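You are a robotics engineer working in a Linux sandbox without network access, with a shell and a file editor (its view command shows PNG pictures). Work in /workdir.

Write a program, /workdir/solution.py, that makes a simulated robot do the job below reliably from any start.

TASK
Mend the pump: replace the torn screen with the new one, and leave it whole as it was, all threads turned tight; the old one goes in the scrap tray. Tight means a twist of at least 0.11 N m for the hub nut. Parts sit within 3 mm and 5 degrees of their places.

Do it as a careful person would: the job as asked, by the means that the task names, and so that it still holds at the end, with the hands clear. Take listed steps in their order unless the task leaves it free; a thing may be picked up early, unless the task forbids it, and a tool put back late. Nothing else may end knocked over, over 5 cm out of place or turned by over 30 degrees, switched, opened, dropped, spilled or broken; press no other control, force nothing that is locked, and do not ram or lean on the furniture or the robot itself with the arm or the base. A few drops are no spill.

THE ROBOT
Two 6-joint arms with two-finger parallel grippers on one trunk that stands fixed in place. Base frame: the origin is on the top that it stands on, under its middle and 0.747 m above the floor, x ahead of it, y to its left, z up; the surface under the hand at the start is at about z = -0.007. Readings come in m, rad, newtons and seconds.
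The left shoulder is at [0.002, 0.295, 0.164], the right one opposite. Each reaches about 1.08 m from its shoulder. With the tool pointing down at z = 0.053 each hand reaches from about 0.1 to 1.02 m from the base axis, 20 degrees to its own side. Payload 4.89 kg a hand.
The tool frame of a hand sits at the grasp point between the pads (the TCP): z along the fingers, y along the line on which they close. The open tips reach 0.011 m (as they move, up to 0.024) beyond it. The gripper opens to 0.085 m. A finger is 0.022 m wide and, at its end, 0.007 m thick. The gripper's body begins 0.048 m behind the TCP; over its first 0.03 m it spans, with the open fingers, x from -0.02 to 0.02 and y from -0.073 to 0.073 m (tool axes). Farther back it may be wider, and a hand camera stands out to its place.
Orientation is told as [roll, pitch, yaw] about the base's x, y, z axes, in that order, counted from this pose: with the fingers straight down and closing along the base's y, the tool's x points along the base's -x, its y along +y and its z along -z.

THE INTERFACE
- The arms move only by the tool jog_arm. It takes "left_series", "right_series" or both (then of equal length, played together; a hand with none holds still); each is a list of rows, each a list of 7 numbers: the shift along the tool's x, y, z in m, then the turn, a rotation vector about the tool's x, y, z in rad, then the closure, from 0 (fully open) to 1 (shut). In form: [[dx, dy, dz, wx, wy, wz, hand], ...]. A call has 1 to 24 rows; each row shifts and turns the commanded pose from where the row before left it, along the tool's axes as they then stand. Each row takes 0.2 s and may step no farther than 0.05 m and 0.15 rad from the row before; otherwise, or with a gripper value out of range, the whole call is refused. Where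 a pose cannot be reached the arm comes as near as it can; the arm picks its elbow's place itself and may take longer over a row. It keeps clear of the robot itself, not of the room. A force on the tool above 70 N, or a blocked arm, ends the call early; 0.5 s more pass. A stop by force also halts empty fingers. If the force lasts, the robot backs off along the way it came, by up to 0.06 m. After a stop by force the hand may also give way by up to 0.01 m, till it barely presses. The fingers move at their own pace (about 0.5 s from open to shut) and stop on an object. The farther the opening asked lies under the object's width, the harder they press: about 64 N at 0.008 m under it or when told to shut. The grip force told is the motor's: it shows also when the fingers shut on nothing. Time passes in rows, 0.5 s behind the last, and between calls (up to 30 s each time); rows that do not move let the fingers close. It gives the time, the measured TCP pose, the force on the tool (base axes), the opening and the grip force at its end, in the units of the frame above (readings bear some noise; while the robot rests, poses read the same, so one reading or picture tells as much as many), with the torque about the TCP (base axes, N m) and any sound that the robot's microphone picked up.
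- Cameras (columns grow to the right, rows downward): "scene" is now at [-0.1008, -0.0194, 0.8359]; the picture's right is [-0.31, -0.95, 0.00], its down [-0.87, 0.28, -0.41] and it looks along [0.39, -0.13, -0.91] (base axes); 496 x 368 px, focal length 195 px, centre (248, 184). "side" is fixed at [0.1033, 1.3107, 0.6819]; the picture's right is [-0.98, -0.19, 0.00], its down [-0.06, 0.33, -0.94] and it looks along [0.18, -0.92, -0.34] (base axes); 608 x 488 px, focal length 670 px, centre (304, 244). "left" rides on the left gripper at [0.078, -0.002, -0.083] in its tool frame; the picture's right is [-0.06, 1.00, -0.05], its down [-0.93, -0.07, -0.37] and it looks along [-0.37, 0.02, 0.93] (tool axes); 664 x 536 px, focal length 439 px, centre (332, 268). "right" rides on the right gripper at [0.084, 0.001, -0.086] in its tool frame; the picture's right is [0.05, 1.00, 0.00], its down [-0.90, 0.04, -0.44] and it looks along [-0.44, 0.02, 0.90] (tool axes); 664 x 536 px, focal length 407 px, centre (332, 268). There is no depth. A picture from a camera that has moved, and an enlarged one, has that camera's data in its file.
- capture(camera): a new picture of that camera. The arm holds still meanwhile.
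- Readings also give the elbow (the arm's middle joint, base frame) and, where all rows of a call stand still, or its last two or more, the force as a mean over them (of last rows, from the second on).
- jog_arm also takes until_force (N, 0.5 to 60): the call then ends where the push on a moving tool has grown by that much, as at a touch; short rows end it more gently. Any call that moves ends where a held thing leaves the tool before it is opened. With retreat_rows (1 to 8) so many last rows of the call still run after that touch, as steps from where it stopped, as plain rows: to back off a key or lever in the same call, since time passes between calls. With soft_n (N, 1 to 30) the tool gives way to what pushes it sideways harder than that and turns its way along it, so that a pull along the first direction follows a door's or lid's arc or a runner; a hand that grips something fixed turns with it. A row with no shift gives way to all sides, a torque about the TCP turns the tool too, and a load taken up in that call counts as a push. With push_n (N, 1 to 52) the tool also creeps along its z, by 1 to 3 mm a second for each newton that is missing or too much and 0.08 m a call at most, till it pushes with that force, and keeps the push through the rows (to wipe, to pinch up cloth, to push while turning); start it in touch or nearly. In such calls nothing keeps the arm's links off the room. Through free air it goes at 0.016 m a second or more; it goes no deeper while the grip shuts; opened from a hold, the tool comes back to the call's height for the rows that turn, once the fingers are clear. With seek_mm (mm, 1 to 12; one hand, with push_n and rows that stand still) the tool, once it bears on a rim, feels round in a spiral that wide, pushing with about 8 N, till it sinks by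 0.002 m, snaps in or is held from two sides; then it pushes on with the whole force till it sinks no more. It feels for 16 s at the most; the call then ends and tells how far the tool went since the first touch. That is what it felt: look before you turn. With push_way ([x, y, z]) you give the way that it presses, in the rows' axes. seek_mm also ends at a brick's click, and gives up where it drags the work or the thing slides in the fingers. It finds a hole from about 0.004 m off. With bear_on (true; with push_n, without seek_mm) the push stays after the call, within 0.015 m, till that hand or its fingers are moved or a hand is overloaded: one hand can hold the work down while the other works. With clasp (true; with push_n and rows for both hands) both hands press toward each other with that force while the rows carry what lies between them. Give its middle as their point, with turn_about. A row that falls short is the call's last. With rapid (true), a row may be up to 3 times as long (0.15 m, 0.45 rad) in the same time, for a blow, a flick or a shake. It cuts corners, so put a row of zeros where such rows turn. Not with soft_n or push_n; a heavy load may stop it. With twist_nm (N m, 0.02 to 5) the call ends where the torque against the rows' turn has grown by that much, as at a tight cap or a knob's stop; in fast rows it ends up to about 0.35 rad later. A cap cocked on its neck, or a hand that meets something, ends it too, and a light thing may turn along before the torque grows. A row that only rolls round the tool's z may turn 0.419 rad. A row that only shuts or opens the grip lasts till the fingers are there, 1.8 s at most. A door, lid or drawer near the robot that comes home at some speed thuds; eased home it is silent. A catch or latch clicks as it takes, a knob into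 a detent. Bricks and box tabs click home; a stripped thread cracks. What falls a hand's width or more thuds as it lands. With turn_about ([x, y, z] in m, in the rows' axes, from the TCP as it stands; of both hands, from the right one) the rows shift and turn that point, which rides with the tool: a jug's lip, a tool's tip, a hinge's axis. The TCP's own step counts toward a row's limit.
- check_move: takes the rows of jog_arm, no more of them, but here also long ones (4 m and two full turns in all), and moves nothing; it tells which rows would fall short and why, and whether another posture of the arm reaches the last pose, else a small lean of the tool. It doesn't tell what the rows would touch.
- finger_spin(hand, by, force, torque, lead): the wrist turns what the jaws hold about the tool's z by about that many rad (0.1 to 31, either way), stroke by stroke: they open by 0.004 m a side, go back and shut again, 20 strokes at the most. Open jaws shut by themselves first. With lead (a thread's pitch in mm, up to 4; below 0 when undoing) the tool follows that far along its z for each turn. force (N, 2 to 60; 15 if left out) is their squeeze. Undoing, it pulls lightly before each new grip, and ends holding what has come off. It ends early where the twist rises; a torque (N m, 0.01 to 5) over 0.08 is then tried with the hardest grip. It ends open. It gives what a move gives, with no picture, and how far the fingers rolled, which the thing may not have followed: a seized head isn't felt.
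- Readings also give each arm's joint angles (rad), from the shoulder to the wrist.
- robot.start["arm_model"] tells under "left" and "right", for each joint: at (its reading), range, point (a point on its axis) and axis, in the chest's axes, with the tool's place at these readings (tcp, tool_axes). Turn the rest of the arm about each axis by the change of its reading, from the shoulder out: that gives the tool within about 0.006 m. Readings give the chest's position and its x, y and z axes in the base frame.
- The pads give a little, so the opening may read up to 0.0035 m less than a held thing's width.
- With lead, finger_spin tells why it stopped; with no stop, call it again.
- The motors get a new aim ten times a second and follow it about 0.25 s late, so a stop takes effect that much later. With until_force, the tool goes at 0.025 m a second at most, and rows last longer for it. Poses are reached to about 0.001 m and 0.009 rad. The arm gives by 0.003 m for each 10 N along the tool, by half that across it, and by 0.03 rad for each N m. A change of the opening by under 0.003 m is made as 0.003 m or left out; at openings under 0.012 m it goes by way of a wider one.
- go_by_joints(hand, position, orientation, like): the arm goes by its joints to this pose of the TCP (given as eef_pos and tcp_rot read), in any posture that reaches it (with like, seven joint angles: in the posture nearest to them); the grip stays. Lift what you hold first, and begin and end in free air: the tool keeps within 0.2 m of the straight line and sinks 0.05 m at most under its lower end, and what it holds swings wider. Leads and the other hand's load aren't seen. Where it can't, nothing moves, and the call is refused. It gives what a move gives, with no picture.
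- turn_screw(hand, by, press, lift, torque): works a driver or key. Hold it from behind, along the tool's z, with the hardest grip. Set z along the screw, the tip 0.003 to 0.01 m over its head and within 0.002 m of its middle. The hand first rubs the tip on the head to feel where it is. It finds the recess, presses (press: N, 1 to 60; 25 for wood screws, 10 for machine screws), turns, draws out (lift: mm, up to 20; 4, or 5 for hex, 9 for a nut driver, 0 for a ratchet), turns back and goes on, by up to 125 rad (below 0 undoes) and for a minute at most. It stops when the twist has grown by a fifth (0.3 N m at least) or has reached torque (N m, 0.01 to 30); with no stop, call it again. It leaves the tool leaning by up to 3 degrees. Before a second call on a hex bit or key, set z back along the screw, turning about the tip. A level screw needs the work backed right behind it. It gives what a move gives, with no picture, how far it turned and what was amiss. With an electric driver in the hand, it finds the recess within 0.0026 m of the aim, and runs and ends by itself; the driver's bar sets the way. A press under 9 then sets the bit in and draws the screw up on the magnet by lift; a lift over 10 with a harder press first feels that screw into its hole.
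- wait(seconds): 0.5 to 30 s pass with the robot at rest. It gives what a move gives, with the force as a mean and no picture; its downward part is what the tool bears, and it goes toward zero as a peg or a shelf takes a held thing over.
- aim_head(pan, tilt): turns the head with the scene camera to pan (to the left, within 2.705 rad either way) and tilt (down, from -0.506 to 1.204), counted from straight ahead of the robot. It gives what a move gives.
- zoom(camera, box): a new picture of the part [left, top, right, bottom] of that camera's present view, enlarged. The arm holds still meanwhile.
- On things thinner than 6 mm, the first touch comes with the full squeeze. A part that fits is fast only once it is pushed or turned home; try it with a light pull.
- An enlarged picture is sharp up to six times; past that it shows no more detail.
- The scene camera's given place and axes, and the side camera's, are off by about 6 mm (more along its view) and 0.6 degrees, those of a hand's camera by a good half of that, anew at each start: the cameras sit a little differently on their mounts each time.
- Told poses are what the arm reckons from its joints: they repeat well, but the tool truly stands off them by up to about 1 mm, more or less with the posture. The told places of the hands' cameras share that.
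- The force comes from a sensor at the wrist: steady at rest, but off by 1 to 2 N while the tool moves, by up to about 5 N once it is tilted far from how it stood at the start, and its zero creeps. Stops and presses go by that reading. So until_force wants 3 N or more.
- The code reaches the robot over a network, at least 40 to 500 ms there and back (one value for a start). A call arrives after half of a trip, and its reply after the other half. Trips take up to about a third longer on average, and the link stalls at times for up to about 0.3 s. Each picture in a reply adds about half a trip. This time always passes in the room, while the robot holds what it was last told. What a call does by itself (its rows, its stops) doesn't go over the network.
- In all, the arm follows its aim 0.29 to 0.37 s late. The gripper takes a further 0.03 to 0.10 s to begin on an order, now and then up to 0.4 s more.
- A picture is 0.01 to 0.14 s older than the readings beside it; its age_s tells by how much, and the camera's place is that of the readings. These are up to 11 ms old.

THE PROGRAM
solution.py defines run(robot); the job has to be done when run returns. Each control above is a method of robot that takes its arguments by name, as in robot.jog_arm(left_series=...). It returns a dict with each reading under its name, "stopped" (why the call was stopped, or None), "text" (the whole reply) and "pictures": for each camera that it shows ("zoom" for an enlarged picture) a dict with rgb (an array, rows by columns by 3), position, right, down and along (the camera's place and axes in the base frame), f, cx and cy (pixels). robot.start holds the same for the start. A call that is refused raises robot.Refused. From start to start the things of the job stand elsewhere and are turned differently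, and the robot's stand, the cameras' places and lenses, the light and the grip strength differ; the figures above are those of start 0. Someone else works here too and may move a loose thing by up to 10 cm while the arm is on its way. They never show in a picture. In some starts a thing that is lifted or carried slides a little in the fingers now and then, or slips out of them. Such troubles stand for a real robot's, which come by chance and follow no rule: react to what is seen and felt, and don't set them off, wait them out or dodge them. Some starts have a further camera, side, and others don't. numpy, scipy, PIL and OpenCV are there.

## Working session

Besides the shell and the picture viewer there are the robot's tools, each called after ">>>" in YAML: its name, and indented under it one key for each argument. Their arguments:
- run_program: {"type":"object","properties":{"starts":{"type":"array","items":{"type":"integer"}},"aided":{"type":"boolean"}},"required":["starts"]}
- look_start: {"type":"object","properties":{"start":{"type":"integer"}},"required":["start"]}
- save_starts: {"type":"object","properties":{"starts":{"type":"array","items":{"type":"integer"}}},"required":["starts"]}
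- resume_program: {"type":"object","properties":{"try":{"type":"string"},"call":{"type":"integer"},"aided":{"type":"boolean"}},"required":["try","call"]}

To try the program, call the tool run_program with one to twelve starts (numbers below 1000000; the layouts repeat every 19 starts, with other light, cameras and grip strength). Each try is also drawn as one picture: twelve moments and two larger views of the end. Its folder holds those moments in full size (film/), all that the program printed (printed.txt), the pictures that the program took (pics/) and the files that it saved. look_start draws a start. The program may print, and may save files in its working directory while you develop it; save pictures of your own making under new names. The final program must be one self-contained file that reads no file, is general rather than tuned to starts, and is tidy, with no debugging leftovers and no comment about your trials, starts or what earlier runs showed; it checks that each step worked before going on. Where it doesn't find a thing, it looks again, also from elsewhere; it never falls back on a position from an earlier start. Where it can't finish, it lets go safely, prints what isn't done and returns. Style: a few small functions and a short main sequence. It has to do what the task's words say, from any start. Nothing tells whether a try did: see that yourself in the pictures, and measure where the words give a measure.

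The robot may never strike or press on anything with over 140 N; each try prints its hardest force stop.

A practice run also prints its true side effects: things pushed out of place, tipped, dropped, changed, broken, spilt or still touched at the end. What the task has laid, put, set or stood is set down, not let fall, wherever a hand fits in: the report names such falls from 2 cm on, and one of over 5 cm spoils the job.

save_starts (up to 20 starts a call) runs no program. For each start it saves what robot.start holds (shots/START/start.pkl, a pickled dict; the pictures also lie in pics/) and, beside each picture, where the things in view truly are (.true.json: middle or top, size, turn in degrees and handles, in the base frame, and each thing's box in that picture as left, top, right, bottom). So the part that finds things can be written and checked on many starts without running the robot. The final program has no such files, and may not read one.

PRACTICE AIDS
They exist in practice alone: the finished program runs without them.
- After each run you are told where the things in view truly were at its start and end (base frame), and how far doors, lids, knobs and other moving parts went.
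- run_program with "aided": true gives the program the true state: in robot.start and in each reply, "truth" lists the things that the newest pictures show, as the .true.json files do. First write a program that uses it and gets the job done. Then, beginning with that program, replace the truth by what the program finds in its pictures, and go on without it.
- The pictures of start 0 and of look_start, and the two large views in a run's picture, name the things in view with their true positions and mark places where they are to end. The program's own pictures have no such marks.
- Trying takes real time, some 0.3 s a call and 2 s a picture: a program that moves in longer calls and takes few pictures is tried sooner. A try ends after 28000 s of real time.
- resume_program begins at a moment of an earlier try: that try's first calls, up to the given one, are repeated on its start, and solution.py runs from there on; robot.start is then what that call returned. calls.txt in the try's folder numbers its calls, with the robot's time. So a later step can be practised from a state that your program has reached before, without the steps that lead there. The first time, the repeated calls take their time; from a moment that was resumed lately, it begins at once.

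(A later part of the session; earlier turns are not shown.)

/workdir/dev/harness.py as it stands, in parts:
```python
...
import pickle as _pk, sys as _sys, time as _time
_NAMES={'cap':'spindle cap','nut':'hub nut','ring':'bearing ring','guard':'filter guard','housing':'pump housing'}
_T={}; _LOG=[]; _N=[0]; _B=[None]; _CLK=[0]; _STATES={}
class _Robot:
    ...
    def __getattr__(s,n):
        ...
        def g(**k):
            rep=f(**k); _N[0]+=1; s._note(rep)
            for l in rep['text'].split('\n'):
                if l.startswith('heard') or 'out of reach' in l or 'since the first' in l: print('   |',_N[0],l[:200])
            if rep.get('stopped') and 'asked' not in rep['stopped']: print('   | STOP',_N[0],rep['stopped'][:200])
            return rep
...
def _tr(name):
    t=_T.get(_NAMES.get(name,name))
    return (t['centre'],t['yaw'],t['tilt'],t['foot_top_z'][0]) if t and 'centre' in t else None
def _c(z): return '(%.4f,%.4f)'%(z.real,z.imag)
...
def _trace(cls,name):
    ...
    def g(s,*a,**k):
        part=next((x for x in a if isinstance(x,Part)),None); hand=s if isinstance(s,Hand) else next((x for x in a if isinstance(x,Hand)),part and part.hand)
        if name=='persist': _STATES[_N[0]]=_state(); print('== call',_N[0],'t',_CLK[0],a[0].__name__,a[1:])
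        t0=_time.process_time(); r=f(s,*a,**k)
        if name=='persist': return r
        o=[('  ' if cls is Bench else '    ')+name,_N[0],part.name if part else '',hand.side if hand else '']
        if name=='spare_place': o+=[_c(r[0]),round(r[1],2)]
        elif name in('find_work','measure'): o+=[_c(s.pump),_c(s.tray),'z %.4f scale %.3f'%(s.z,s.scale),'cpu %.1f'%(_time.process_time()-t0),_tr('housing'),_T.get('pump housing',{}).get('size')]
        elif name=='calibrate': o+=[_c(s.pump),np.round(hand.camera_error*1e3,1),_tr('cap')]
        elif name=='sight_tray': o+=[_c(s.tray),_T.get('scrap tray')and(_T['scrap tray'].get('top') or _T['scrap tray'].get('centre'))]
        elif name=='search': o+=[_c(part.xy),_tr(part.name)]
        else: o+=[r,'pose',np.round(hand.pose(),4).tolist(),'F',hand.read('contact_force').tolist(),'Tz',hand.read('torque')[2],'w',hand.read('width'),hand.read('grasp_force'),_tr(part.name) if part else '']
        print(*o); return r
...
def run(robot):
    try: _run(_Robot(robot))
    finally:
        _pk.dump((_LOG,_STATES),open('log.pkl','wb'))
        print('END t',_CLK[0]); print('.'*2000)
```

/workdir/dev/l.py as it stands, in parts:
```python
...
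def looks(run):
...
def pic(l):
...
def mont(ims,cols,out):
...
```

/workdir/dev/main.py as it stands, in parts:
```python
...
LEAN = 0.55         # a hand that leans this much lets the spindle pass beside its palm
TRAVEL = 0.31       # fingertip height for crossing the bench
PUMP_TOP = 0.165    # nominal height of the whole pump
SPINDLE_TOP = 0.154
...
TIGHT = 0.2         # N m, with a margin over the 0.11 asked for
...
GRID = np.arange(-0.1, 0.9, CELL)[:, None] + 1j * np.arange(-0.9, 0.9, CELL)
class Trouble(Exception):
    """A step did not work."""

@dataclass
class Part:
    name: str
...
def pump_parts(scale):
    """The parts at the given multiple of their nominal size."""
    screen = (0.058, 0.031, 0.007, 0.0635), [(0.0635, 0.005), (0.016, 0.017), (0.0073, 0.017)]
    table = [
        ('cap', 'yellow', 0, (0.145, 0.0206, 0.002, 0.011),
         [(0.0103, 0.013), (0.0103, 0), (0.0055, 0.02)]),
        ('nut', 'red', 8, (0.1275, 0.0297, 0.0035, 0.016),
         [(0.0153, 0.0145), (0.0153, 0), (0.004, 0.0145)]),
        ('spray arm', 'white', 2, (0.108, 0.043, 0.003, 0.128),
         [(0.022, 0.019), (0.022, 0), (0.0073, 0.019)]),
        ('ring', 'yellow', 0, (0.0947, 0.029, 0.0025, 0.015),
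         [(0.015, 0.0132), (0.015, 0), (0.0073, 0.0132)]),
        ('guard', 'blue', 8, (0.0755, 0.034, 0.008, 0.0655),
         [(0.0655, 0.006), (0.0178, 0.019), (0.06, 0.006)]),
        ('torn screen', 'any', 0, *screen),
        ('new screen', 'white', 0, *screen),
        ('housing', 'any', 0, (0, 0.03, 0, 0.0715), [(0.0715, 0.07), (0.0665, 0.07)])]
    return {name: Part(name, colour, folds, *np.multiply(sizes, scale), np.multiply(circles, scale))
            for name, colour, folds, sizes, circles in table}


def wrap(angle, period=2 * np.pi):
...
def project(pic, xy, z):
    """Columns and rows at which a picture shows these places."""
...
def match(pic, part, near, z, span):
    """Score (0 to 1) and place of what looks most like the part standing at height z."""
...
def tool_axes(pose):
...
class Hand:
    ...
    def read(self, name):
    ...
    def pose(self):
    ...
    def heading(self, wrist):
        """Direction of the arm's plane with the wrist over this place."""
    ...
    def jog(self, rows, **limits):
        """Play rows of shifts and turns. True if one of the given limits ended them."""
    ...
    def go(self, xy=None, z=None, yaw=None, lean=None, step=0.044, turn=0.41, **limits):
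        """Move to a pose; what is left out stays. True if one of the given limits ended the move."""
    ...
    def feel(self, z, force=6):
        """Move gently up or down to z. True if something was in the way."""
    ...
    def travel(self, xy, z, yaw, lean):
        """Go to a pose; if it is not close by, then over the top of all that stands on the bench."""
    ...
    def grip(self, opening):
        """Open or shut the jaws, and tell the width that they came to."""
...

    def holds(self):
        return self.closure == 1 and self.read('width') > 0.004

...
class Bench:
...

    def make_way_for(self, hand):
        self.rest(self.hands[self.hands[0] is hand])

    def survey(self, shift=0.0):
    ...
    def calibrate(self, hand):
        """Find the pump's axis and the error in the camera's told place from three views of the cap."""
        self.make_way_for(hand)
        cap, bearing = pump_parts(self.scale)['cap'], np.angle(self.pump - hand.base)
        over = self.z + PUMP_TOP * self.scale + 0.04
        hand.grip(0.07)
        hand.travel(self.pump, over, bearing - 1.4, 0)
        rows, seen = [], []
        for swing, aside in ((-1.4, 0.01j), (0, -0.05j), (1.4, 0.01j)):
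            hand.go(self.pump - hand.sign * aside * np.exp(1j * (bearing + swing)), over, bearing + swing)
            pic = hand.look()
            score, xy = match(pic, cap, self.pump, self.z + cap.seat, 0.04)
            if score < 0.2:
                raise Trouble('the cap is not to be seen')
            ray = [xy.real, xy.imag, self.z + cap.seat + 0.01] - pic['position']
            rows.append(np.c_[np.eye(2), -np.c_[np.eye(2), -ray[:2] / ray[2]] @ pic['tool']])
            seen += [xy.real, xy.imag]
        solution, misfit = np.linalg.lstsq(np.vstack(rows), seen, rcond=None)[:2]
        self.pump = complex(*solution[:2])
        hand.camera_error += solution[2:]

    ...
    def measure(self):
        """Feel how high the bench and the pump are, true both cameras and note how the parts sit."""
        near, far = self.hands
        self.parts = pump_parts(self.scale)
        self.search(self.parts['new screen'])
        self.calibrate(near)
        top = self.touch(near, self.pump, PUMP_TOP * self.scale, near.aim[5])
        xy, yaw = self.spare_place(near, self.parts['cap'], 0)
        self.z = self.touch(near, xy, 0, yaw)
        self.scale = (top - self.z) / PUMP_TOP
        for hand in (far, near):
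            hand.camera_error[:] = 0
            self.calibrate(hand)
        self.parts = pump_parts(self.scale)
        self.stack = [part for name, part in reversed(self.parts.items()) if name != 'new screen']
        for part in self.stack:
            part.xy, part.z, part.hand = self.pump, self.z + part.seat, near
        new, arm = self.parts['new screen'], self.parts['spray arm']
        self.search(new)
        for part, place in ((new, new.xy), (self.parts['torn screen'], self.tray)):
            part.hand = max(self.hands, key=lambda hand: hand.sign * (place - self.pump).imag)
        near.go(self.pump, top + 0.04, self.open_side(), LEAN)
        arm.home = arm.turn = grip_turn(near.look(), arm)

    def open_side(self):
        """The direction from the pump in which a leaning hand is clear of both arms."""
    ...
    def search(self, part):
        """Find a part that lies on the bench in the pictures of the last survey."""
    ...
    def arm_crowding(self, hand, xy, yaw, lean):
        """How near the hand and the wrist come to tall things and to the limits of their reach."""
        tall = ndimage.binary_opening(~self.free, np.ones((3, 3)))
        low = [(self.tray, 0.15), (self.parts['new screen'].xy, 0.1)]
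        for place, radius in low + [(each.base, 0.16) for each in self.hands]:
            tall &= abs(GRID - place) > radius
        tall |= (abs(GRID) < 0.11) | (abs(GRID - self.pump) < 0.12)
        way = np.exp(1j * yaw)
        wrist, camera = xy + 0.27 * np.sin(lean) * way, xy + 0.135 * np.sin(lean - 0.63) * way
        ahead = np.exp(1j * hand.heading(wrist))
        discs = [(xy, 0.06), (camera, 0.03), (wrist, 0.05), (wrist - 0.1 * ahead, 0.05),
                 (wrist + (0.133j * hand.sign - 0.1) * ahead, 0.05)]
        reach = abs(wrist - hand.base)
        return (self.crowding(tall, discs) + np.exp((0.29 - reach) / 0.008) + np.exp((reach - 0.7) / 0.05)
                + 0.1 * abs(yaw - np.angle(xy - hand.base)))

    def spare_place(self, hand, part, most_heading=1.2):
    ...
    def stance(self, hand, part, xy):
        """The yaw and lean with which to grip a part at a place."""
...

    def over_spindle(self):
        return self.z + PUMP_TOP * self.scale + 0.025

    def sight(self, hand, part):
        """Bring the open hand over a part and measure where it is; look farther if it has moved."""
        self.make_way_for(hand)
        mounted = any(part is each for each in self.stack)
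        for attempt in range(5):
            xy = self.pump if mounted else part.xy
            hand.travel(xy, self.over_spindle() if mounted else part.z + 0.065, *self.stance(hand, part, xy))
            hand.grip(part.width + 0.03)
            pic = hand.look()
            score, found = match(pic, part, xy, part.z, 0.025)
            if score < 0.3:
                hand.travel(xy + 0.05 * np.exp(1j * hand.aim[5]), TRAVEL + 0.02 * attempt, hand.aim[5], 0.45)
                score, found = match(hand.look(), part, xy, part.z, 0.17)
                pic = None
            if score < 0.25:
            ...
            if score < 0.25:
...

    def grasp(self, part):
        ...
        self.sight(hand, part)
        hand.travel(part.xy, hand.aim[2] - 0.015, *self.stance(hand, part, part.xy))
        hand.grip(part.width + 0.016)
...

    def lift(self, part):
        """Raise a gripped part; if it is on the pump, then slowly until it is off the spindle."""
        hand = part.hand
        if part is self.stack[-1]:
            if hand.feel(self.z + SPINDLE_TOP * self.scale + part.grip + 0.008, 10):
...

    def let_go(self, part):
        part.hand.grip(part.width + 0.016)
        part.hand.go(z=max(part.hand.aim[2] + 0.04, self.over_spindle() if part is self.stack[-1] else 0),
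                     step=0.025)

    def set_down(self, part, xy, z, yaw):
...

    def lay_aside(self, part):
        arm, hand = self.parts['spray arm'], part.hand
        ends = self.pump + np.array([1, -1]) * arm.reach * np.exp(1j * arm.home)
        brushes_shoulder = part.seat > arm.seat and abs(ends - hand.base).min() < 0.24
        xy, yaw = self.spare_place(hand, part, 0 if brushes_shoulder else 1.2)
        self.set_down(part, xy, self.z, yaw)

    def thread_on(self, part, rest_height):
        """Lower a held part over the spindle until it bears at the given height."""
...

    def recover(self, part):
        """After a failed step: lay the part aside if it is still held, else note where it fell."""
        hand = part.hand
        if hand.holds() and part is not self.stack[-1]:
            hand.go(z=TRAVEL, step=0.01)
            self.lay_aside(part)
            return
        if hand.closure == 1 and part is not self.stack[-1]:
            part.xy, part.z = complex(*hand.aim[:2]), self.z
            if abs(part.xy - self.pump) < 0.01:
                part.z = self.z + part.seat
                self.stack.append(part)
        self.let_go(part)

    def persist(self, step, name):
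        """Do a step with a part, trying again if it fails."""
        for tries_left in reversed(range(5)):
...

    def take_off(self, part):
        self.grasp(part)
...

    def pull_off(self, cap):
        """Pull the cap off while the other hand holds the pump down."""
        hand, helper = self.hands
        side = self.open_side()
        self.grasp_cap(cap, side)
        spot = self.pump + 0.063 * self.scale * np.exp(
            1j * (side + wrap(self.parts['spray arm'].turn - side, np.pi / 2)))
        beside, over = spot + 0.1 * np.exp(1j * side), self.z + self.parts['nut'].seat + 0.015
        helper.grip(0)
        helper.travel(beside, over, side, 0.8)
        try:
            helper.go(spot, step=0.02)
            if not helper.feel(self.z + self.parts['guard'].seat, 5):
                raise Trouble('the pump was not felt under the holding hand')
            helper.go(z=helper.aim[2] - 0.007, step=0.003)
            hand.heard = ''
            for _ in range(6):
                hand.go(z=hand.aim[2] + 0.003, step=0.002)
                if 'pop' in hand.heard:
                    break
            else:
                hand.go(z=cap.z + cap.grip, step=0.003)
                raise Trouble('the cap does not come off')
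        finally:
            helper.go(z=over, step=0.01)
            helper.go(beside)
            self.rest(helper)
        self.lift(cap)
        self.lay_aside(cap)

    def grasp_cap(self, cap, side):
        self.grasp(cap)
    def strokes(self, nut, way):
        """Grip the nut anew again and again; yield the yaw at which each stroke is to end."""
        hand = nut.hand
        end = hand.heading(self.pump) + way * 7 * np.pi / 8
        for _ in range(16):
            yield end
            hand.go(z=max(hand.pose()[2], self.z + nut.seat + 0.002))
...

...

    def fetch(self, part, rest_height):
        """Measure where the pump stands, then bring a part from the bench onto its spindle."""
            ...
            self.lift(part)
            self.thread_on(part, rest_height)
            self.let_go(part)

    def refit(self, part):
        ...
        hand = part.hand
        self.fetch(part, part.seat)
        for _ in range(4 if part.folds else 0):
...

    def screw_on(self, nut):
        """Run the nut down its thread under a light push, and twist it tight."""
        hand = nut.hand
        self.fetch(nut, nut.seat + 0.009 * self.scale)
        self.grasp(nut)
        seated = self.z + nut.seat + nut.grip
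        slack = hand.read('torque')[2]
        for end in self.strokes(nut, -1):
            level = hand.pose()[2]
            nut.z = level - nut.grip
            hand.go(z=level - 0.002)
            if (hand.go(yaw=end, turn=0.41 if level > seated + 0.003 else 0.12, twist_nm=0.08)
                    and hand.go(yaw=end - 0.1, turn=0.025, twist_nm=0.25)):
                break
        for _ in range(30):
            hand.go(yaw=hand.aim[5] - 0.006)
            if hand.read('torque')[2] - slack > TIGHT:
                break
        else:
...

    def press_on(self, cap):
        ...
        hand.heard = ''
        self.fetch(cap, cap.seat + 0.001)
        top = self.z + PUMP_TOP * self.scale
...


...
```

View /workdir/m.png

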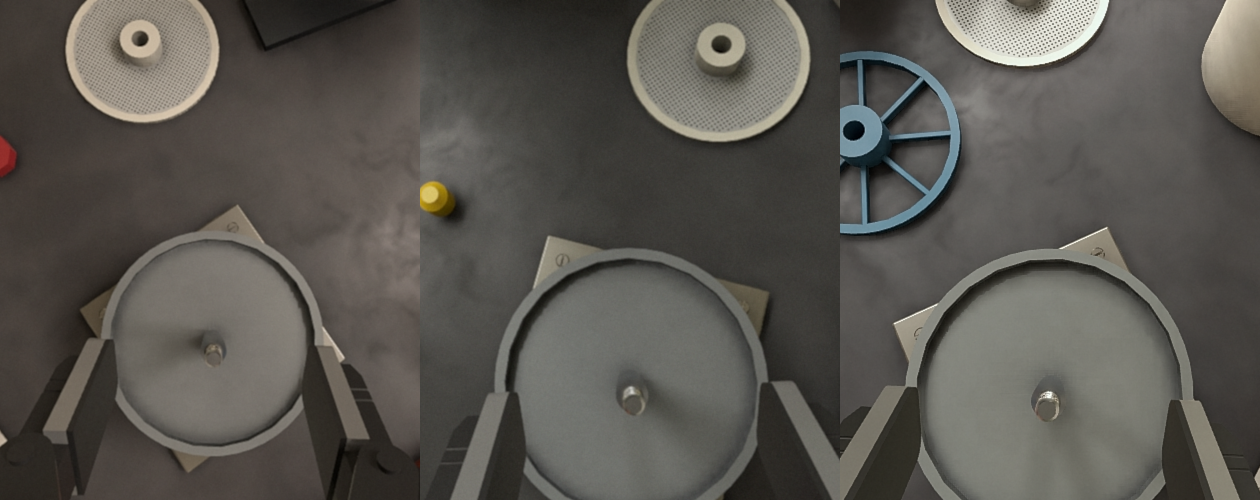

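```bash
cd /workdir && python - <<'EOF'
import sys; sys.path.insert(0,'dev')
from l import *
import main as M
from scipy import ndimage
def profile(p,c,z0,s,rs,hs):
    tone=cv2.GaussianBlur(np.log(p['rgb'].astype('f4')+30),(0,0),0.8)
    a=np.exp(1j*np.linspace(0,2*np.pi,240,endpoint=False))
    out=[]
    for h in hs:
        xy=c+rs[:,None]*s*a
        v=cv2.remap(tone,*M.project(p,xy,z0+h*s),cv2.INTER_LINEAR,borderMode=cv2.BORDER_REPLICATE)
        g=(np.gradient(v,axis=0)**2).sum(-1)/(0.00025/0.0005)**2
        out.append((g/(g+0.1**2)).mean(1))
    return np.array(out)
C={'017_start0':(0.2943-0.1205j,-0.007),'017_start5':(0.288+0.0615j,-0.002),'017_start8':(0.4233+0.0788j,-0.008)}
rs=np.arange(0.05,0.08,0.00025); hs=np.arange(0.04,0.09,0.0005)
ims=[]
for r,(c,z) in C.items():
    log,_=looks(r)
    for l in log:
        for m in l.get('m',[]):
            if m[0]=='housing':
                P=profile(pic(l),c,z,m[6],rs,hs); print(l['pose'],l['pic']['f'])
                pk=(P==ndimage.maximum_filter(P,(15,7)))&(P>0.2)
                print(r,[(round(rs[j],4),round(hs[i],4),round(float(P[i,j]),2)) for i,j in zip(*np.nonzero(pk))])
                ims.append(cv2.resize(np.dstack([np.clip(P*400,0,255).astype('u1')]*3),None,fx=3,fy=3))
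mont(ims,3,'m.png')
EOF
```

```text
[ 0.29527089 -0.1214313   0.18269379  0.006       0.548       1.135     ] 407.1
017_start0 [(np.float64(0.0703), np.float64(0.0435), 0.58), (np.float64(0.0678), np.float64(0.0575), 0.72), (np.float64(0.0735), np.float64(0.0585), 0.62), (np.float64(0.059), np.float64(0.085), 0.49), (np.float64(0.0625), np.float64(0.0895), 0.5)]
[ 0.28811366  0.06142603  0.18919901  0.          0.55       -1.126     ] 485.4
017_start5 [(np.float64(0.0645), np.float64(0.0425), 0.27), (np.float64(0.0683), np.float64(0.056), 0.71), (np.float64(0.0743), np.float64(0.056), 0.63), (np.float64(0.0593), np.float64(0.083), 0.47), (np.float64(0.0623), np.float64(0.0895), 0.59)]
[ 0.42353834  0.07781603  0.20209379  0.003       0.548      -1.129     ] 472.8
017_start8 [(np.float64(0.0713), np.float64(0.045), 0.79), (np.float64(0.0773), np.float64(0.046), 0.53), (np.float64(0.0655), np.float64(0.0495), 0.4), (np.float64(0.065), np.float64(0.0645), 0.53), (np.float64(0.0605), np.float64(0.078), 0.54), (np.float64(0.06), np.float64(0.0895), 0.33), (np.float64(0.0618), np.float64(0.0895), 0.48)]
```

View /workdir/m.png

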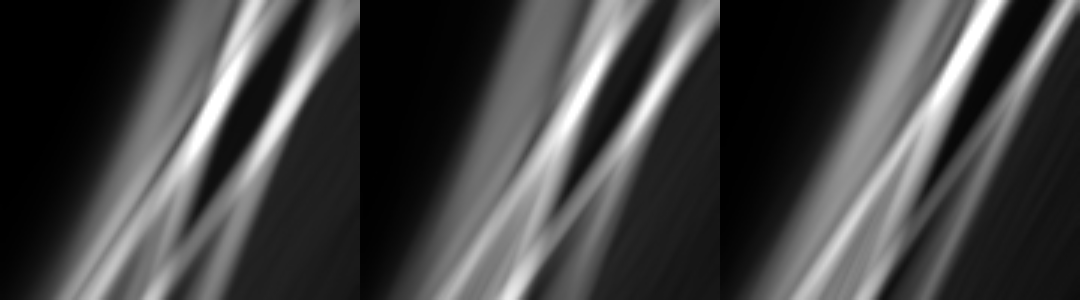

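```bash
cd /workdir && sed -i 's/(0, 0.03, 0, 0.0715), \[(0.0715, 0.07), (0.0665, 0.07)\]/(0, 0.03, 0, 0.0703), [(0.0703, 0.07), (0.0647, 0.07)]/' dev/main.py && python - <<'EOF'
import sys,time; sys.path.insert(0,'dev')
from l import *
import main as M, dataclasses
N={'cap':'spindle cap','nut':'hub nut','ring':'bearing ring','guard':'filter guard','housing':'pump housing'}
rows=[]
for r in ('017_start0','017_start3','017_start5','017_start8'):
    log,_=looks(r)
    for l in log:
        for name,near,z,span,s,xy,sc in l.get('m',[]):
            if span!=0.025 or s<0.2: continue
            p=pic(l); part=M.pump_parts(sc)[name]; t=l['truth'][N.get(name,name)]; c=complex(*t['centre'][:2])
            if abs(z-t['foot_top_z'][0])>0.002: continue
            t0=time.time()
            R=[M.match(p,dataclasses.replace(part,circles=part.circles*[k,1]),near,z,span) for k in (0.96,0.98,0.99,1,1.01,1.02,1.04)]
            rows.append((name,z>0.03,r[-6:],' '.join('%.2f'%x[0] for x in R),np.round((R[3][1]-c)*1e3,1),np.round((max(R,key=lambda x:x[0])[1]-c)*1e3,1),round((time.time()-t0)/7,3)))
for x in sorted(rows,key=lambda x:x[:3]): print(*x)
EOF
```

```text
cap False start0 0.52 0.55 0.56 0.57 0.58 0.59 0.60 (-0.2+1j) (-0.1+1.3j) 0.009
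cap False start8 0.50 0.53 0.56 0.57 0.57 0.58 0.59 (0.1+0.5j) (0.4+0.7j) 0.013
cap True start0 0.48 0.51 0.53 0.54 0.55 0.55 0.56 (-0.7+0.8j) (-0.5+1j) 0.016
cap True start3 0.50 0.54 0.56 0.57 0.57 0.58 0.56 (0.1+0.4j) (0.1+0.3j) 0.015
cap True start5 0.55 0.57 0.57 0.58 0.58 0.59 0.58 (-0.1-0.5j) (-0-0.6j) 0.018
cap True start8 0.45 0.48 0.50 0.51 0.52 0.53 0.54 (0.6-0.2j) (0.8-0.4j) 0.014
guard False start0 0.47 0.72 0.77 0.72 0.61 0.48 0.35 (0.3+0.8j) (0.3+0.8j) 0.056
guard False start5 0.46 0.63 0.66 0.63 0.54 0.43 0.32 (0.4+0.4j) (0.4+0.5j) 0.074
guard False start5 0.45 0.64 0.66 0.63 0.54 0.44 0.30 (0.5+0.5j) (0.5+0.6j) 0.075
guard False start8 0.38 0.57 0.61 0.60 0.51 0.38 0.23 0.6j (-0.1+0.8j) 0.096
guard True start0 0.51 0.74 0.78 0.75 0.64 0.53 0.41 (-0.4-0.3j) (-0.4-0.4j) 0.04
guard True start0 0.52 0.68 0.71 0.67 0.59 0.49 0.39 (-0.5-0.9j) (-0.5-0.9j) 0.037
guard True start0 0.53 0.69 0.72 0.68 0.58 0.49 0.38 (-0.6-1j) (-0.6-1j) 0.036
guard True start0 0.52 0.69 0.72 0.69 0.60 0.49 0.39 (-0.5-0.7j) (-0.5-0.7j) 0.035
guard True start3 0.46 0.71 0.80 0.80 0.70 0.56 0.40 (-1.4+1j) (-1.4+1j) 0.054
guard True start5 0.47 0.73 0.80 0.78 0.68 0.56 0.42 (-0.1+1.1j) (-0.1+1.1j) 0.052
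guard True start5 0.47 0.70 0.74 0.69 0.58 0.47 0.40 (0.2+1.3j) (0.2+1.3j) 0.051
guard True start5 0.46 0.69 0.74 0.71 0.60 0.47 0.39 (0.2+0.9j) (0.2+0.9j) 0.053
guard True start8 0.49 0.72 0.78 0.75 0.65 0.53 0.33 (-0.8+1j) (-0.9+1.1j) 0.051
guard True start8 0.50 0.67 0.70 0.65 0.54 0.41 0.31 (-0.9+1.4j) (-1+1.4j) 0.058
guard True start8 0.50 0.67 0.71 0.66 0.54 0.41 0.31 (-0.9+1.4j) (-1+1.4j) 0.057
housing False start0 0.68 0.63 0.66 0.74 0.71 0.57 0.50 (-1.3-0.4j) (-1.3-0.4j) 0.019
housing False start5 0.69 0.64 0.71 0.77 0.73 0.57 0.56 (-1.1+0.9j) (-1.1+0.9j) 0.037
housing False start8 0.69 0.61 0.69 0.71 0.63 0.48 0.48 (-1.7+2.5j) (-1.7+2.5j) 0.029
new screen False start0 0.63 0.84 0.89 0.90 0.87 0.80 0.64 (-0.9+0.6j) (-0.9+0.6j) 0.037
new screen False start5 0.60 0.79 0.82 0.82 0.79 0.72 0.56 (-0.8-0.3j) (-0.8-0.3j) 0.052
new screen False start8 0.58 0.78 0.80 0.79 0.74 0.64 0.42 (-1.2+0.4j) (-1.2+0.5j) 0.057
new screen False start8 0.59 0.77 0.80 0.79 0.75 0.65 0.41 (-1.3+0.4j) (-1.3+0.4j) 0.056
new screen True start0 0.41 0.61 0.68 0.70 0.70 0.66 0.64 (-0.5+0j) (-0.5+0j) 0.02
new screen True start0 0.42 0.58 0.66 0.69 0.68 0.65 0.60 (-0.3+0.1j) (-0.3+0.1j) 0.019
new screen True start5 0.44 0.68 0.74 0.76 0.75 0.72 0.69 (-0.4+0.9j) (-0.4+0.9j) 0.028
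new screen True start5 0.43 0.62 0.70 0.72 0.71 0.68 0.66 (-0.2+1j) (-0.2+1j) 0.026
new screen True start8 0.45 0.69 0.74 0.73 0.70 0.66 0.61 (-1.2+1.4j) (-1.2+1.4j) 0.031
nut False start0 0.65 0.68 0.68 0.69 0.69 0.69 0.66 (-0.2-0.5j) (-0.2-0.5j) 0.011
nut False start5 0.58 0.61 0.61 0.61 0.60 0.59 0.56 (-0.7-0.3j) (-0.7-0.3j) 0.016
nut False start8 0.59 0.63 0.63 0.63 0.62 0.60 0.55 (0.1+1j) (0.1+1j) 0.017
nut False start8 0.60 0.63 0.64 0.63 0.62 0.60 0.55 (-1.1-0.5j) (-1.1-0.5j) 0.017
nut False start8 0.60 0.63 0.64 0.64 0.62 0.60 0.55 (-0.3-0j) (-0.3-0j) 0.016
nut True start0 0.46 0.48 0.48 0.47 0.47 0.47 0.45 (-1+0.6j) (-1+0.6j) 0.015
nut True start0 0.50 0.52 0.52 0.52 0.51 0.51 0.48 (-0.5-0j) (-0.5+0j) 0.013
nut True start0 0.49 0.50 0.49 0.49 0.47 0.46 0.43 (-0.3+0j) (-0.3+0j) 0.011
nut True start3 0.47 0.50 0.50 0.49 0.46 0.44 0.40 (-1.5+0.9j) (-1.5+0.8j) 0.015
nut True start5 0.53 0.54 0.53 0.52 0.51 0.50 0.46 (-0.2-0j) (-0.3-0j) 0.016
nut True start8 0.47 0.48 0.48 0.47 0.45 0.43 0.39 (-0.5+0.4j) (-0.5+0.5j) 0.016
ring False start0 0.77 0.81 0.81 0.81 0.80 0.78 0.72 (-0.4+0.6j) (-0.5+0.6j) 0.011
ring False start0 0.76 0.80 0.80 0.80 0.79 0.77 0.71 (0.3-0j) (0.2-0j) 0.012
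ring False start5 0.77 0.79 0.78 0.78 0.76 0.73 0.64 (-0.1+0.2j) (-0.2+0.2j) 0.017
ring False start8 0.73 0.80 0.80 0.79 0.76 0.71 0.60 (-0.6+0.3j) (-0.6+0.3j) 0.018
ring True start0 0.48 0.49 0.49 0.48 0.47 0.46 0.43 (-0.9-0.2j) (-1-0.3j) 0.009
ring True start0 0.49 0.49 0.49 0.49 0.48 0.47 0.44 (-0.2-0.2j) (-0.4-0.4j) 0.009
ring True start3 0.44 0.46 0.45 0.44 0.43 0.40 0.36 (-0.7+1.2j) (-0.8+1.4j) 0.012
ring True start5 0.52 0.52 0.52 0.51 0.49 0.47 0.41 (-0.2+0.7j) (-0.3+0.8j) 0.011
ring True start5 0.50 0.51 0.50 0.50 0.48 0.46 0.41 (-0.7-0.2j) (-0.8-0.1j) 0.012
ring True start8 0.44 0.47 0.47 0.47 0.46 0.44 0.39 (-0.5+0.6j) (-0.6+0.7j) 0.01
ring True start8 0.44 0.47 0.47 0.47 0.46 0.44 0.40 (-0.7+0.6j) (-0.8+0.7j) 0.012
spray arm False start0 0.62 0.66 0.65 0.63 0.59 0.54 0.43 (-0.5+0.5j) (-0.6+0.5j) 0.015
spray arm False start5 0.57 0.62 0.60 0.57 0.53 0.47 0.35 (-0.8-0.2j) (-0.8-0.2j) 0.021
spray arm False start8 0.59 0.62 0.59 0.54 0.46 0.38 0.29 (-0.3-0.2j) (-0.4-0.2j) 0.024
spray arm True start0 0.48 0.52 0.52 0.51 0.49 0.47 0.37 (-0.4+0.1j) (-0.5+0.1j) 0.017
spray arm True start0 0.47 0.51 0.51 0.49 0.46 0.42 0.35 (-0.4-0.1j) (-0.6-0.1j) 0.013
spray arm True start0 0.47 0.51 0.50 0.49 0.46 0.43 0.35 (-0.4-0.1j) (-0.6-0.1j) 0.013
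spray arm True start3 0.48 0.53 0.52 0.47 0.40 0.35 0.28 (-0.6+1.1j) (-0.6+1.1j) 0.017
spray arm True start5 0.45 0.50 0.49 0.48 0.46 0.43 0.34 (-0.2+0.4j) (-0.3+0.5j) 0.02
spray arm True start5 0.46 0.51 0.51 0.48 0.45 0.41 0.31 (-0+0.4j) (-0.1+0.6j) 0.018
spray arm True start5 0.46 0.51 0.50 0.48 0.44 0.40 0.31 (0.1+0.3j) 0.5j 0.018
spray arm True start8 0.52 0.56 0.53 0.49 0.42 0.37 0.29 0.8j (0.1+0.9j) 0.018
spray arm True start8 0.51 0.54 0.51 0.46 0.41 0.36 0.28 (0.5+0.7j) (0.7+0.8j) 0.02
spray arm True start8 0.50 0.54 0.52 0.47 0.42 0.37 0.29 (0.4+0.6j) (0.5+0.7j) 0.02
spray arm True start8 0.49 0.53 0.50 0.46 0.40 0.37 0.28 -0j (0.2+0.2j) 0.02
spray arm True start8 0.50 0.54 0.51 0.46 0.41 0.36 0.28 (-0.4+1.1j) (-0.3+1.3j) 0.02
torn screen False start0 0.56 0.74 0.78 0.76 0.69 0.60 0.46 (-0.9-0.6j) (-0.9-0.6j) 0.046
torn screen False start5 0.48 0.63 0.73 0.78 0.77 0.72 0.55 (0.4-0.4j) (0.4-0.4j) 0.044
torn screen False start8 0.52 0.71 0.78 0.79 0.73 0.63 0.51 (-0.9-0.7j) (-0.9-0.7j) 0.04
torn screen True start0 0.42 0.51 0.59 0.60 0.59 0.55 0.51 (-0.6-1j) (-0.6-1j) 0.026
torn screen True start0 0.40 0.51 0.58 0.60 0.58 0.55 0.52 (0.2-0.1j) (0.2-0.1j) 0.027
torn screen True start5 0.41 0.43 0.52 0.58 0.58 0.56 0.51 (-0.2-0.8j) (-0.2-0.8j) 0.023
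torn screen True start8 0.34 0.46 0.55 0.58 0.57 0.55 0.53 (-0.2-0.5j) (-0.2-0.5j) 0.017
```

```bash
cd /workdir && python - <<'EOF'
import re
s=open('dev/main.py').read()
def rep(a,b,n=1):
    global s
    assert s.count(a)==n,(a,s.count(a))
    s=s.replace(a,b)
def func(name,new):
    global s
    m=re.search(r'^    def %s\(.*?(?=^    def |^    # ---|^def |^\n\n)'%name,s,re.S|re.M)
    assert m,name
    s=s[:m.start()]+new.lstrip('\n')+('\n' if new and not s[m.end():].startswith('\n') else '')+s[m.end():]
rep("[(0.0103, 0.013), (0.0103, 0), (0.0055, 0.02)]","[(0.0104, 0.013), (0.0104, 0), (0.006, 0.02)]")
rep("[(0.022, 0.019), (0.022, 0), (0.0073, 0.019)]","[(0.0216, 0.019), (0.0216, 0), (0.0072, 0.019)]")
rep("[(0.0655, 0.006), (0.0178, 0.019), (0.06, 0.006)]","[(0.0649, 0.006), (0.0176, 0.019), (0.0594, 0.006)]")
rep("solution, misfit = np.linalg.lstsq(np.vstack(rows), seen, rcond=None)[:2]","solution = np.linalg.lstsq(np.vstack(rows), seen, rcond=None)[0]")
func('rest','''
    def resting_place(self, hand):
        """Where an idle hand waits; its shoulder then stays turned away from a pump that stands close."""
        close = self.pump is not None and abs(self.pump - hand.base) < 0.3
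        return 0.44 + 1j * hand.sign * (0.17 if close else 0.27)

    def rest(self, hand):
        if not hand.resting:
            hand.travel(self.resting_place(hand), 0.5, 0, 0.1)
            hand.resting = True
''')
rep('''        tall |= (abs(GRID) < 0.11) | (abs(GRID - self.pump) < 0.12)
''','''        idle = self.resting_place(self.other(hand))
        tall |= (abs(GRID) < 0.11) | (abs(GRID - self.pump) < 0.12)
        tall |= hand.sign * (GRID - idle).imag < 0.1
''')
rep('''    def make_way_for(self, hand):
        self.rest(self.hands[self.hands[0] is hand])
''','''    def other(self, hand):
        return self.hands[self.hands[0] is hand]
''')
s=s.replace('self.make_way_for(hand)','self.rest(self.other(hand))')
rep('''        reach = abs(wrist - hand.base)
        return (self.crowding(tall, discs) + np.exp((0.29 - reach) / 0.008) + np.exp((reach - 0.7) / 0.05)
                + 0.1 * abs(yaw - np.angle(xy - hand.base)))
''','''        reach, past_shoulder = abs(wrist - hand.base), ((xy - hand.base) / ahead).real
        return (self.crowding(tall, discs) + np.exp((0.29 - reach) / 0.008) + np.exp((reach - 0.7) / 0.05)
                + np.exp((0.16 - past_shoulder) / 0.015) + 0.1 * abs(yaw - np.angle(xy - hand.base)))
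''')
func('spare_place','''
    def spare_place(self, hand, part):
        """Crowding, place and hand yaw of the roomiest empty spot for laying a part on the bench."""
        taken = ~self.free | (abs(GRID - hand.base) < 0.15) | (abs(GRID - self.tray) < 0.1)
        for other in self.parts.values():
            if other is not part:
                along = (GRID - other.xy) * np.exp(-1j * other.turn)
                taken |= (abs(along) < other.reach + 0.005) & (abs(along.imag) < other.circles[0, 0] + 0.005)
        xy = GRID[~taken & (GRID.real > 0.1)][:, None] + np.zeros(9)
        yaw = np.angle(xy - hand.base) + np.linspace(-1.4, 1.4, 9)
        radius = part.circles[0, 0]
        body = [(xy + share * (part.reach - radius) * np.exp(1j * yaw), radius) for share in np.linspace(-1, 1, 7)]
        cost = (self.crowding(taken, body) / 3 + self.crowding(taken, [(xy, part.width / 2 + 0.025)])
                + self.arm_crowding(hand, xy, yaw, LEAN if radius > 0.05 else 0) + 0.3 * abs(xy - self.pump))
        if part.seat > self.parts['spray arm'].seat and abs(self.pump - hand.base) < 0.37:
            cost += 100 * (hand.sign * hand.heading(xy) > 0)    # the shoulder would brush the spray arm
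        return cost.min(), xy.flat[cost.argmin()], yaw.flat[cost.argmin()]
''')
rep("xy, yaw = self.spare_place(near, self.parts['cap'], 0)","_, xy, yaw = self.spare_place(near, self.parts['cap'])")
func('lay_aside','''
    def lay_aside(self, part):
        _, xy, yaw = self.spare_place(part.hand, part)
        self.set_down(part, xy, self.z, yaw)
''')
rep("hand.travel(xy, self.over_spindle() if mounted else part.z + 0.065, *self.stance(hand, part, xy))",
    "hand.travel(xy, self.above(part) + part.circles[0, 0], *self.stance(hand, part, xy))")
rep("hand.travel(part.xy, hand.aim[2] - 0.015, *self.stance(hand, part, part.xy))","hand.travel(part.xy, self.above(part), *self.stance(hand, part, part.xy))")
func('over_spindle','''
    def above(self, part):
        """A height at which the fingers are clear of a part, and of the spindle that it sits on."""
        return self.z + PUMP_TOP * self.scale + 0.015 if part in self.stack else part.z + 0.05
''')
rep("mounted = any(part is each for each in self.stack)","mounted = part in self.stack")
rep("@dataclass\n","@dataclass(eq=False)\n")
s=s.replace('part is not self.stack[-1]','part not in self.stack').replace('part is self.stack[-1]','part in self.stack')
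func('let_go','''
    def let_go(self, part):
        part.hand.grip(part.width + 0.016)
        part.hand.go(z=max(part.hand.aim[2], self.above(part)), step=0.025)
''')
func('thread_on','''
    def thread_on(self, part, proud):
        """Lower a held part over the spindle until it bears, at most so far proud of its seat."""
        hand, lean = part.hand, part.hand.aim[4]
        yaw = self.open_side() if lean > 0.2 else np.angle(self.pump - hand.base)
        if part.folds:
            yaw += wrap(part.home - yaw, 2 * np.pi / part.folds)
        hand.travel(self.pump, self.z + SPINDLE_TOP * self.scale + part.grip + 0.02, yaw, lean)
        seated = self.z + part.seat + part.grip
        for _ in range(7):
            level = hand.aim[2]
            hand.feel(seated - 0.006)
            if hand.aim[2] < seated + proud:
                part.xy, part.z, part.turn = self.pump, max(hand.aim[2], seated) - part.grip, yaw
                self.stack.append(part)
                return
            if hand.aim[2] > level - 0.0015:
                down = tool_axes(hand.aim).T @ [0, 0, -1]
                hand.jog([np.zeros(6)] * 2, push_n=8, seek_mm=6, push_way=down.tolist())
                hand.aim[:3] = hand.pose()[:3]
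        raise Trouble(f'the {part.name} does not go down the spindle')
''')
func('recover','''
    def recover(self, part):
        """After a failed step: lay the part aside if it is still held, else note where it fell."""
        hand = part.hand
        if hand.closure < 1 or hand.resting:
            return
        if hand.holds() and part not in self.stack:
            hand.go(z=TRAVEL, step=0.01)
            return self.lay_aside(part)
        if part not in self.stack:
            part.xy, part.z = complex(*hand.aim[:2]), self.z
            if abs(part.xy - self.pump) < 0.01:
                part.z = self.z + part.seat
                self.stack.append(part)
        self.let_go(part)
''')
func('take_off','''
    def choose_hand(self, part):
        """Give a part to the hand that has more room to lay it down."""
        crowding = [self.spare_place(hand, part)[0] for hand in self.hands]
        if min(crowding) > 30:
            raise Trouble(f'there is no room on the bench for the {part.name}')
        part.hand = self.hands[int(crowding[0] > crowding[1] + 0.5)]

    def take_off(self, part):
        if part in self.stack:
            self.choose_hand(part)
        self.grasp(part)
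        if part.name == 'guard' and part in self.stack:
            part.home = part.turn
        self.lift(part)
        self.lay_aside(part)
''')
func('pull_off','''
    def pull_off(self, cap):
        """Pull the cap off while the other hand holds the pump down."""
        hand, helper = self.hands
        side = self.open_side()
        self.grasp(cap)
        slack = hand.read('contact_force')[2]
        spot = self.pump + 0.063 * self.scale * np.exp(
            1j * (side + wrap(self.parts['spray arm'].turn - side, np.pi / 2)))
        beside, over = spot + 0.1 * np.exp(1j * side), self.z + self.parts['nut'].seat + 0.015
        helper.grip(0)
        helper.travel(beside, over, side, 0.8)
        try:
            helper.go(spot, step=0.02)
            if not helper.feel(self.z + self.parts['guard'].seat, 5):
                raise Trouble('the pump was not felt under the holding hand')
            helper.go(z=helper.aim[2] - 0.007, step=0.003)
            for _ in range(5):
                hand.go(z=hand.aim[2] + 0.0045, step=0.002)
                if hand.read('contact_force')[2] > slack - 3:
                    break
            else:
                hand.go(z=cap.z + cap.grip, step=0.003)
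                raise Trouble('the cap does not come off')
        finally:
            helper.go(z=over, step=0.01)
            helper.go(beside)
            self.rest(helper)
        self.lift(cap)
        self.lay_aside(cap)
''')
func('grasp_cap','')
rep('''        hand = nut.hand
        self.grasp(nut)
        slack = hand.read('contact_force')[2]
''','''        self.choose_hand(nut)
        hand = nut.hand
        self.grasp(nut)
        slack = hand.read('contact_force')[2]
''')
rep("def fetch(self, part, rest_height):","def fetch(self, part, proud=0.003):")
rep("self.thread_on(part, rest_height)","self.thread_on(part, proud)")
rep("self.fetch(part, part.seat)","self.fetch(part)")
rep("self.fetch(cap, cap.seat + 0.001)","self.fetch(cap, 0.004)")
func('screw_on','''
    def screw_on(self, nut):
        """Run the nut down its thread under a light push, slowly near its seat, and twist it tight."""
        hand = nut.hand
        self.fetch(nut, 0.013)
        self.grasp(nut)
        seat, slack = self.z + nut.seat, hand.read('torque')[2]
        for end in self.strokes(nut, -1):
            nut.z = min(nut.z, hand.pose()[2] - nut.grip)
            hand.go(z=hand.pose()[2] - 0.002)
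            if hand.twist(end, 0.3 if nut.z > seat + 0.004 else 0.05, slack):
                break
        nut.z = min(nut.z, hand.pose()[2] - nut.grip)
        if nut.z > seat + 0.003:
            raise Trouble('the nut binds before it is home')
        nut.z = seat
        self.let_go(nut)
''')
rep('''    def holds(self):''','''    def twist(self, end, pace, slack):
        """Turn clockwise up to a yaw, inching on wherever the twist rises. True once it stays tight."""
        inching = False
        while self.aim[5] > end:
            angle = 0.007 if inching else 23 * pace
            felt = self.go(yaw=max(self.aim[5] - angle, end), turn=pace, twist_nm=1 if inching else 0.07)
            torque = self.read('torque')[2] - slack
            if torque > TIGHT:
                return True
            inching = 8 if felt or torque > 0.06 else max(inching - 1, 0)
        return False

    def holds(self):''')
open('dev/main.py','w').write(s)

h=open('dev/harness.py').read()
h=h.replace("o+=[_c(r[0]),round(r[1],2)]","o+=['cost %.2f'%r[0],_c(r[1]),round(r[2],2)]")
h=h.replace("""            if rep.get('stopped') and 'asked' not in""","""            if 'twist_nm' in k and (rep.get('stopped') or k['twist_nm']==1):
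                sd='left' if 'left_series' in k else 'right'; print('      tw',_N[0],bool(rep.get('stopped')),'yaw',rep[sd+'_tcp_rot'][2],'Tz',rep[sd+'_torque'][2],'nut',_tr('nut')[1],'housing',_tr('housing')[1])
            if _HELD and 'left_width' in rep:
                p=_HELD[0]; sd=p.hand.side; t=_tr(p.name)
                off=(np.array(t[0])-rep[sd+'_eef_pos']); o=complex(*off[:2])*np.exp(-1j*rep[sd+'_tcp_rot'][2]); v=np.array([o.real*1e3,o.imag*1e3,off[2]*1e3,t[2]])
                if len(_HELD)==1: _HELD.append(v)
                elif abs(v-_HELD[1]).max()>2.2: print('   !! SLID',_N[0],p.name,np.round(v-_HELD[1],1),t,'tcp z',rep[sd+'_eef_pos'][2]); _HELD[1]=v
                if p.hand.closure<1: _HELD.clear()
            if rep.get('stopped') and 'asked' not in""")
h=h.replace("_T={};","_HELD=[]; _T={};")
h=h.replace("        if name=='persist': return r\n","        if name=='persist': return r\n        if name=='grasp':\n            _HELD[:]=[part]; t=_tr(part.name); off=np.array(t[0])-hand.read('eef_pos'); o=complex(*off[:2])*np.exp(-1j*hand.pose()[5]); _HELD.append(np.array([o.real*1e3,o.imag*1e3,off[2]*1e3,t[2]]))\n")
h=h.replace("""        print('END t',_CLK[0]); print('.'*2000)""","""        try:
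            H=_tr('housing'); sc=_T['pump housing']['size'][2]/0.154
            print('FINAL housing moved %.1f mm %d deg;'%(1e3*np.hypot(*(np.array(H[0])-_H0[0][0])[:2]),(H[1]-_H0[0][1]+180)%360-180),*['%s(%.0f,%.1f,%d,%d)'%(n,1e3*np.hypot(*(np.array(_tr(n)[0])-H[0])[:2]),1e3*(_tr(n)[3]-H[3]-p.seat),(_tr(n)[1]-H[1]+180)%360-180,_tr(n)[2]) for n,p in pump_parts(sc).items() if n not in('housing','torn screen') and _tr(n)])
        except Exception as e: print('FINAL ?',e)
        print('END t',_CLK[0]); print(' '*2600)""")
h=h.replace("        if name=='persist': _STATES","        if name=='measure': _H0.append(_tr('housing'))\n        if name=='persist': _STATES").replace("_HELD=[];","_H0=[]; _HELD=[];")
open('dev/harness.py','w').write(h)
EOF
cat > dev/ed.py <<'EOF'
"""tiny editing helpers for dev/main.py"""
import re
class Ed:
    def __init__(s,f='/workdir/dev/main.py'): s.f=f; s.s=open(f).read()
    def rep(s,a,b,n=1):
        assert s.s.count(a)==n or (n==0 and a in s.s),(a,s.s.count(a)); s.s=s.s.replace(a,b)
    def func(s,name,new):
        m=re.search(r'^    def %s\(.*?(?=^    def |^    @|^    # ---|^def |^\n\n)'%name,s.s,re.S|re.M); assert m,name
        s.s=s.s[:m.start()]+new.lstrip('\n')+('\n' if new and not s.s[m.end():].startswith('\n') else '')+s.s[m.end():]
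    def top(s,name,new):
        m=re.search(r'^def %s\(.*?(?=^\n\n|\Z)'%name,s.s,re.S|re.M); assert m,name
        s.s=s.s[:m.start()]+new.lstrip('\n')+s.s[m.end():]
    def save(s): open(s.f,'w').write(s.s)
EOF
cat dev/main.py dev/harness.py > solution.py && python -c "import solution" && python -m pyflakes dev/main.py 2>&1 | head; grep -n "def " dev/main.py | wc -l
```

```text
python3.13: No module named pyflakes
65
```

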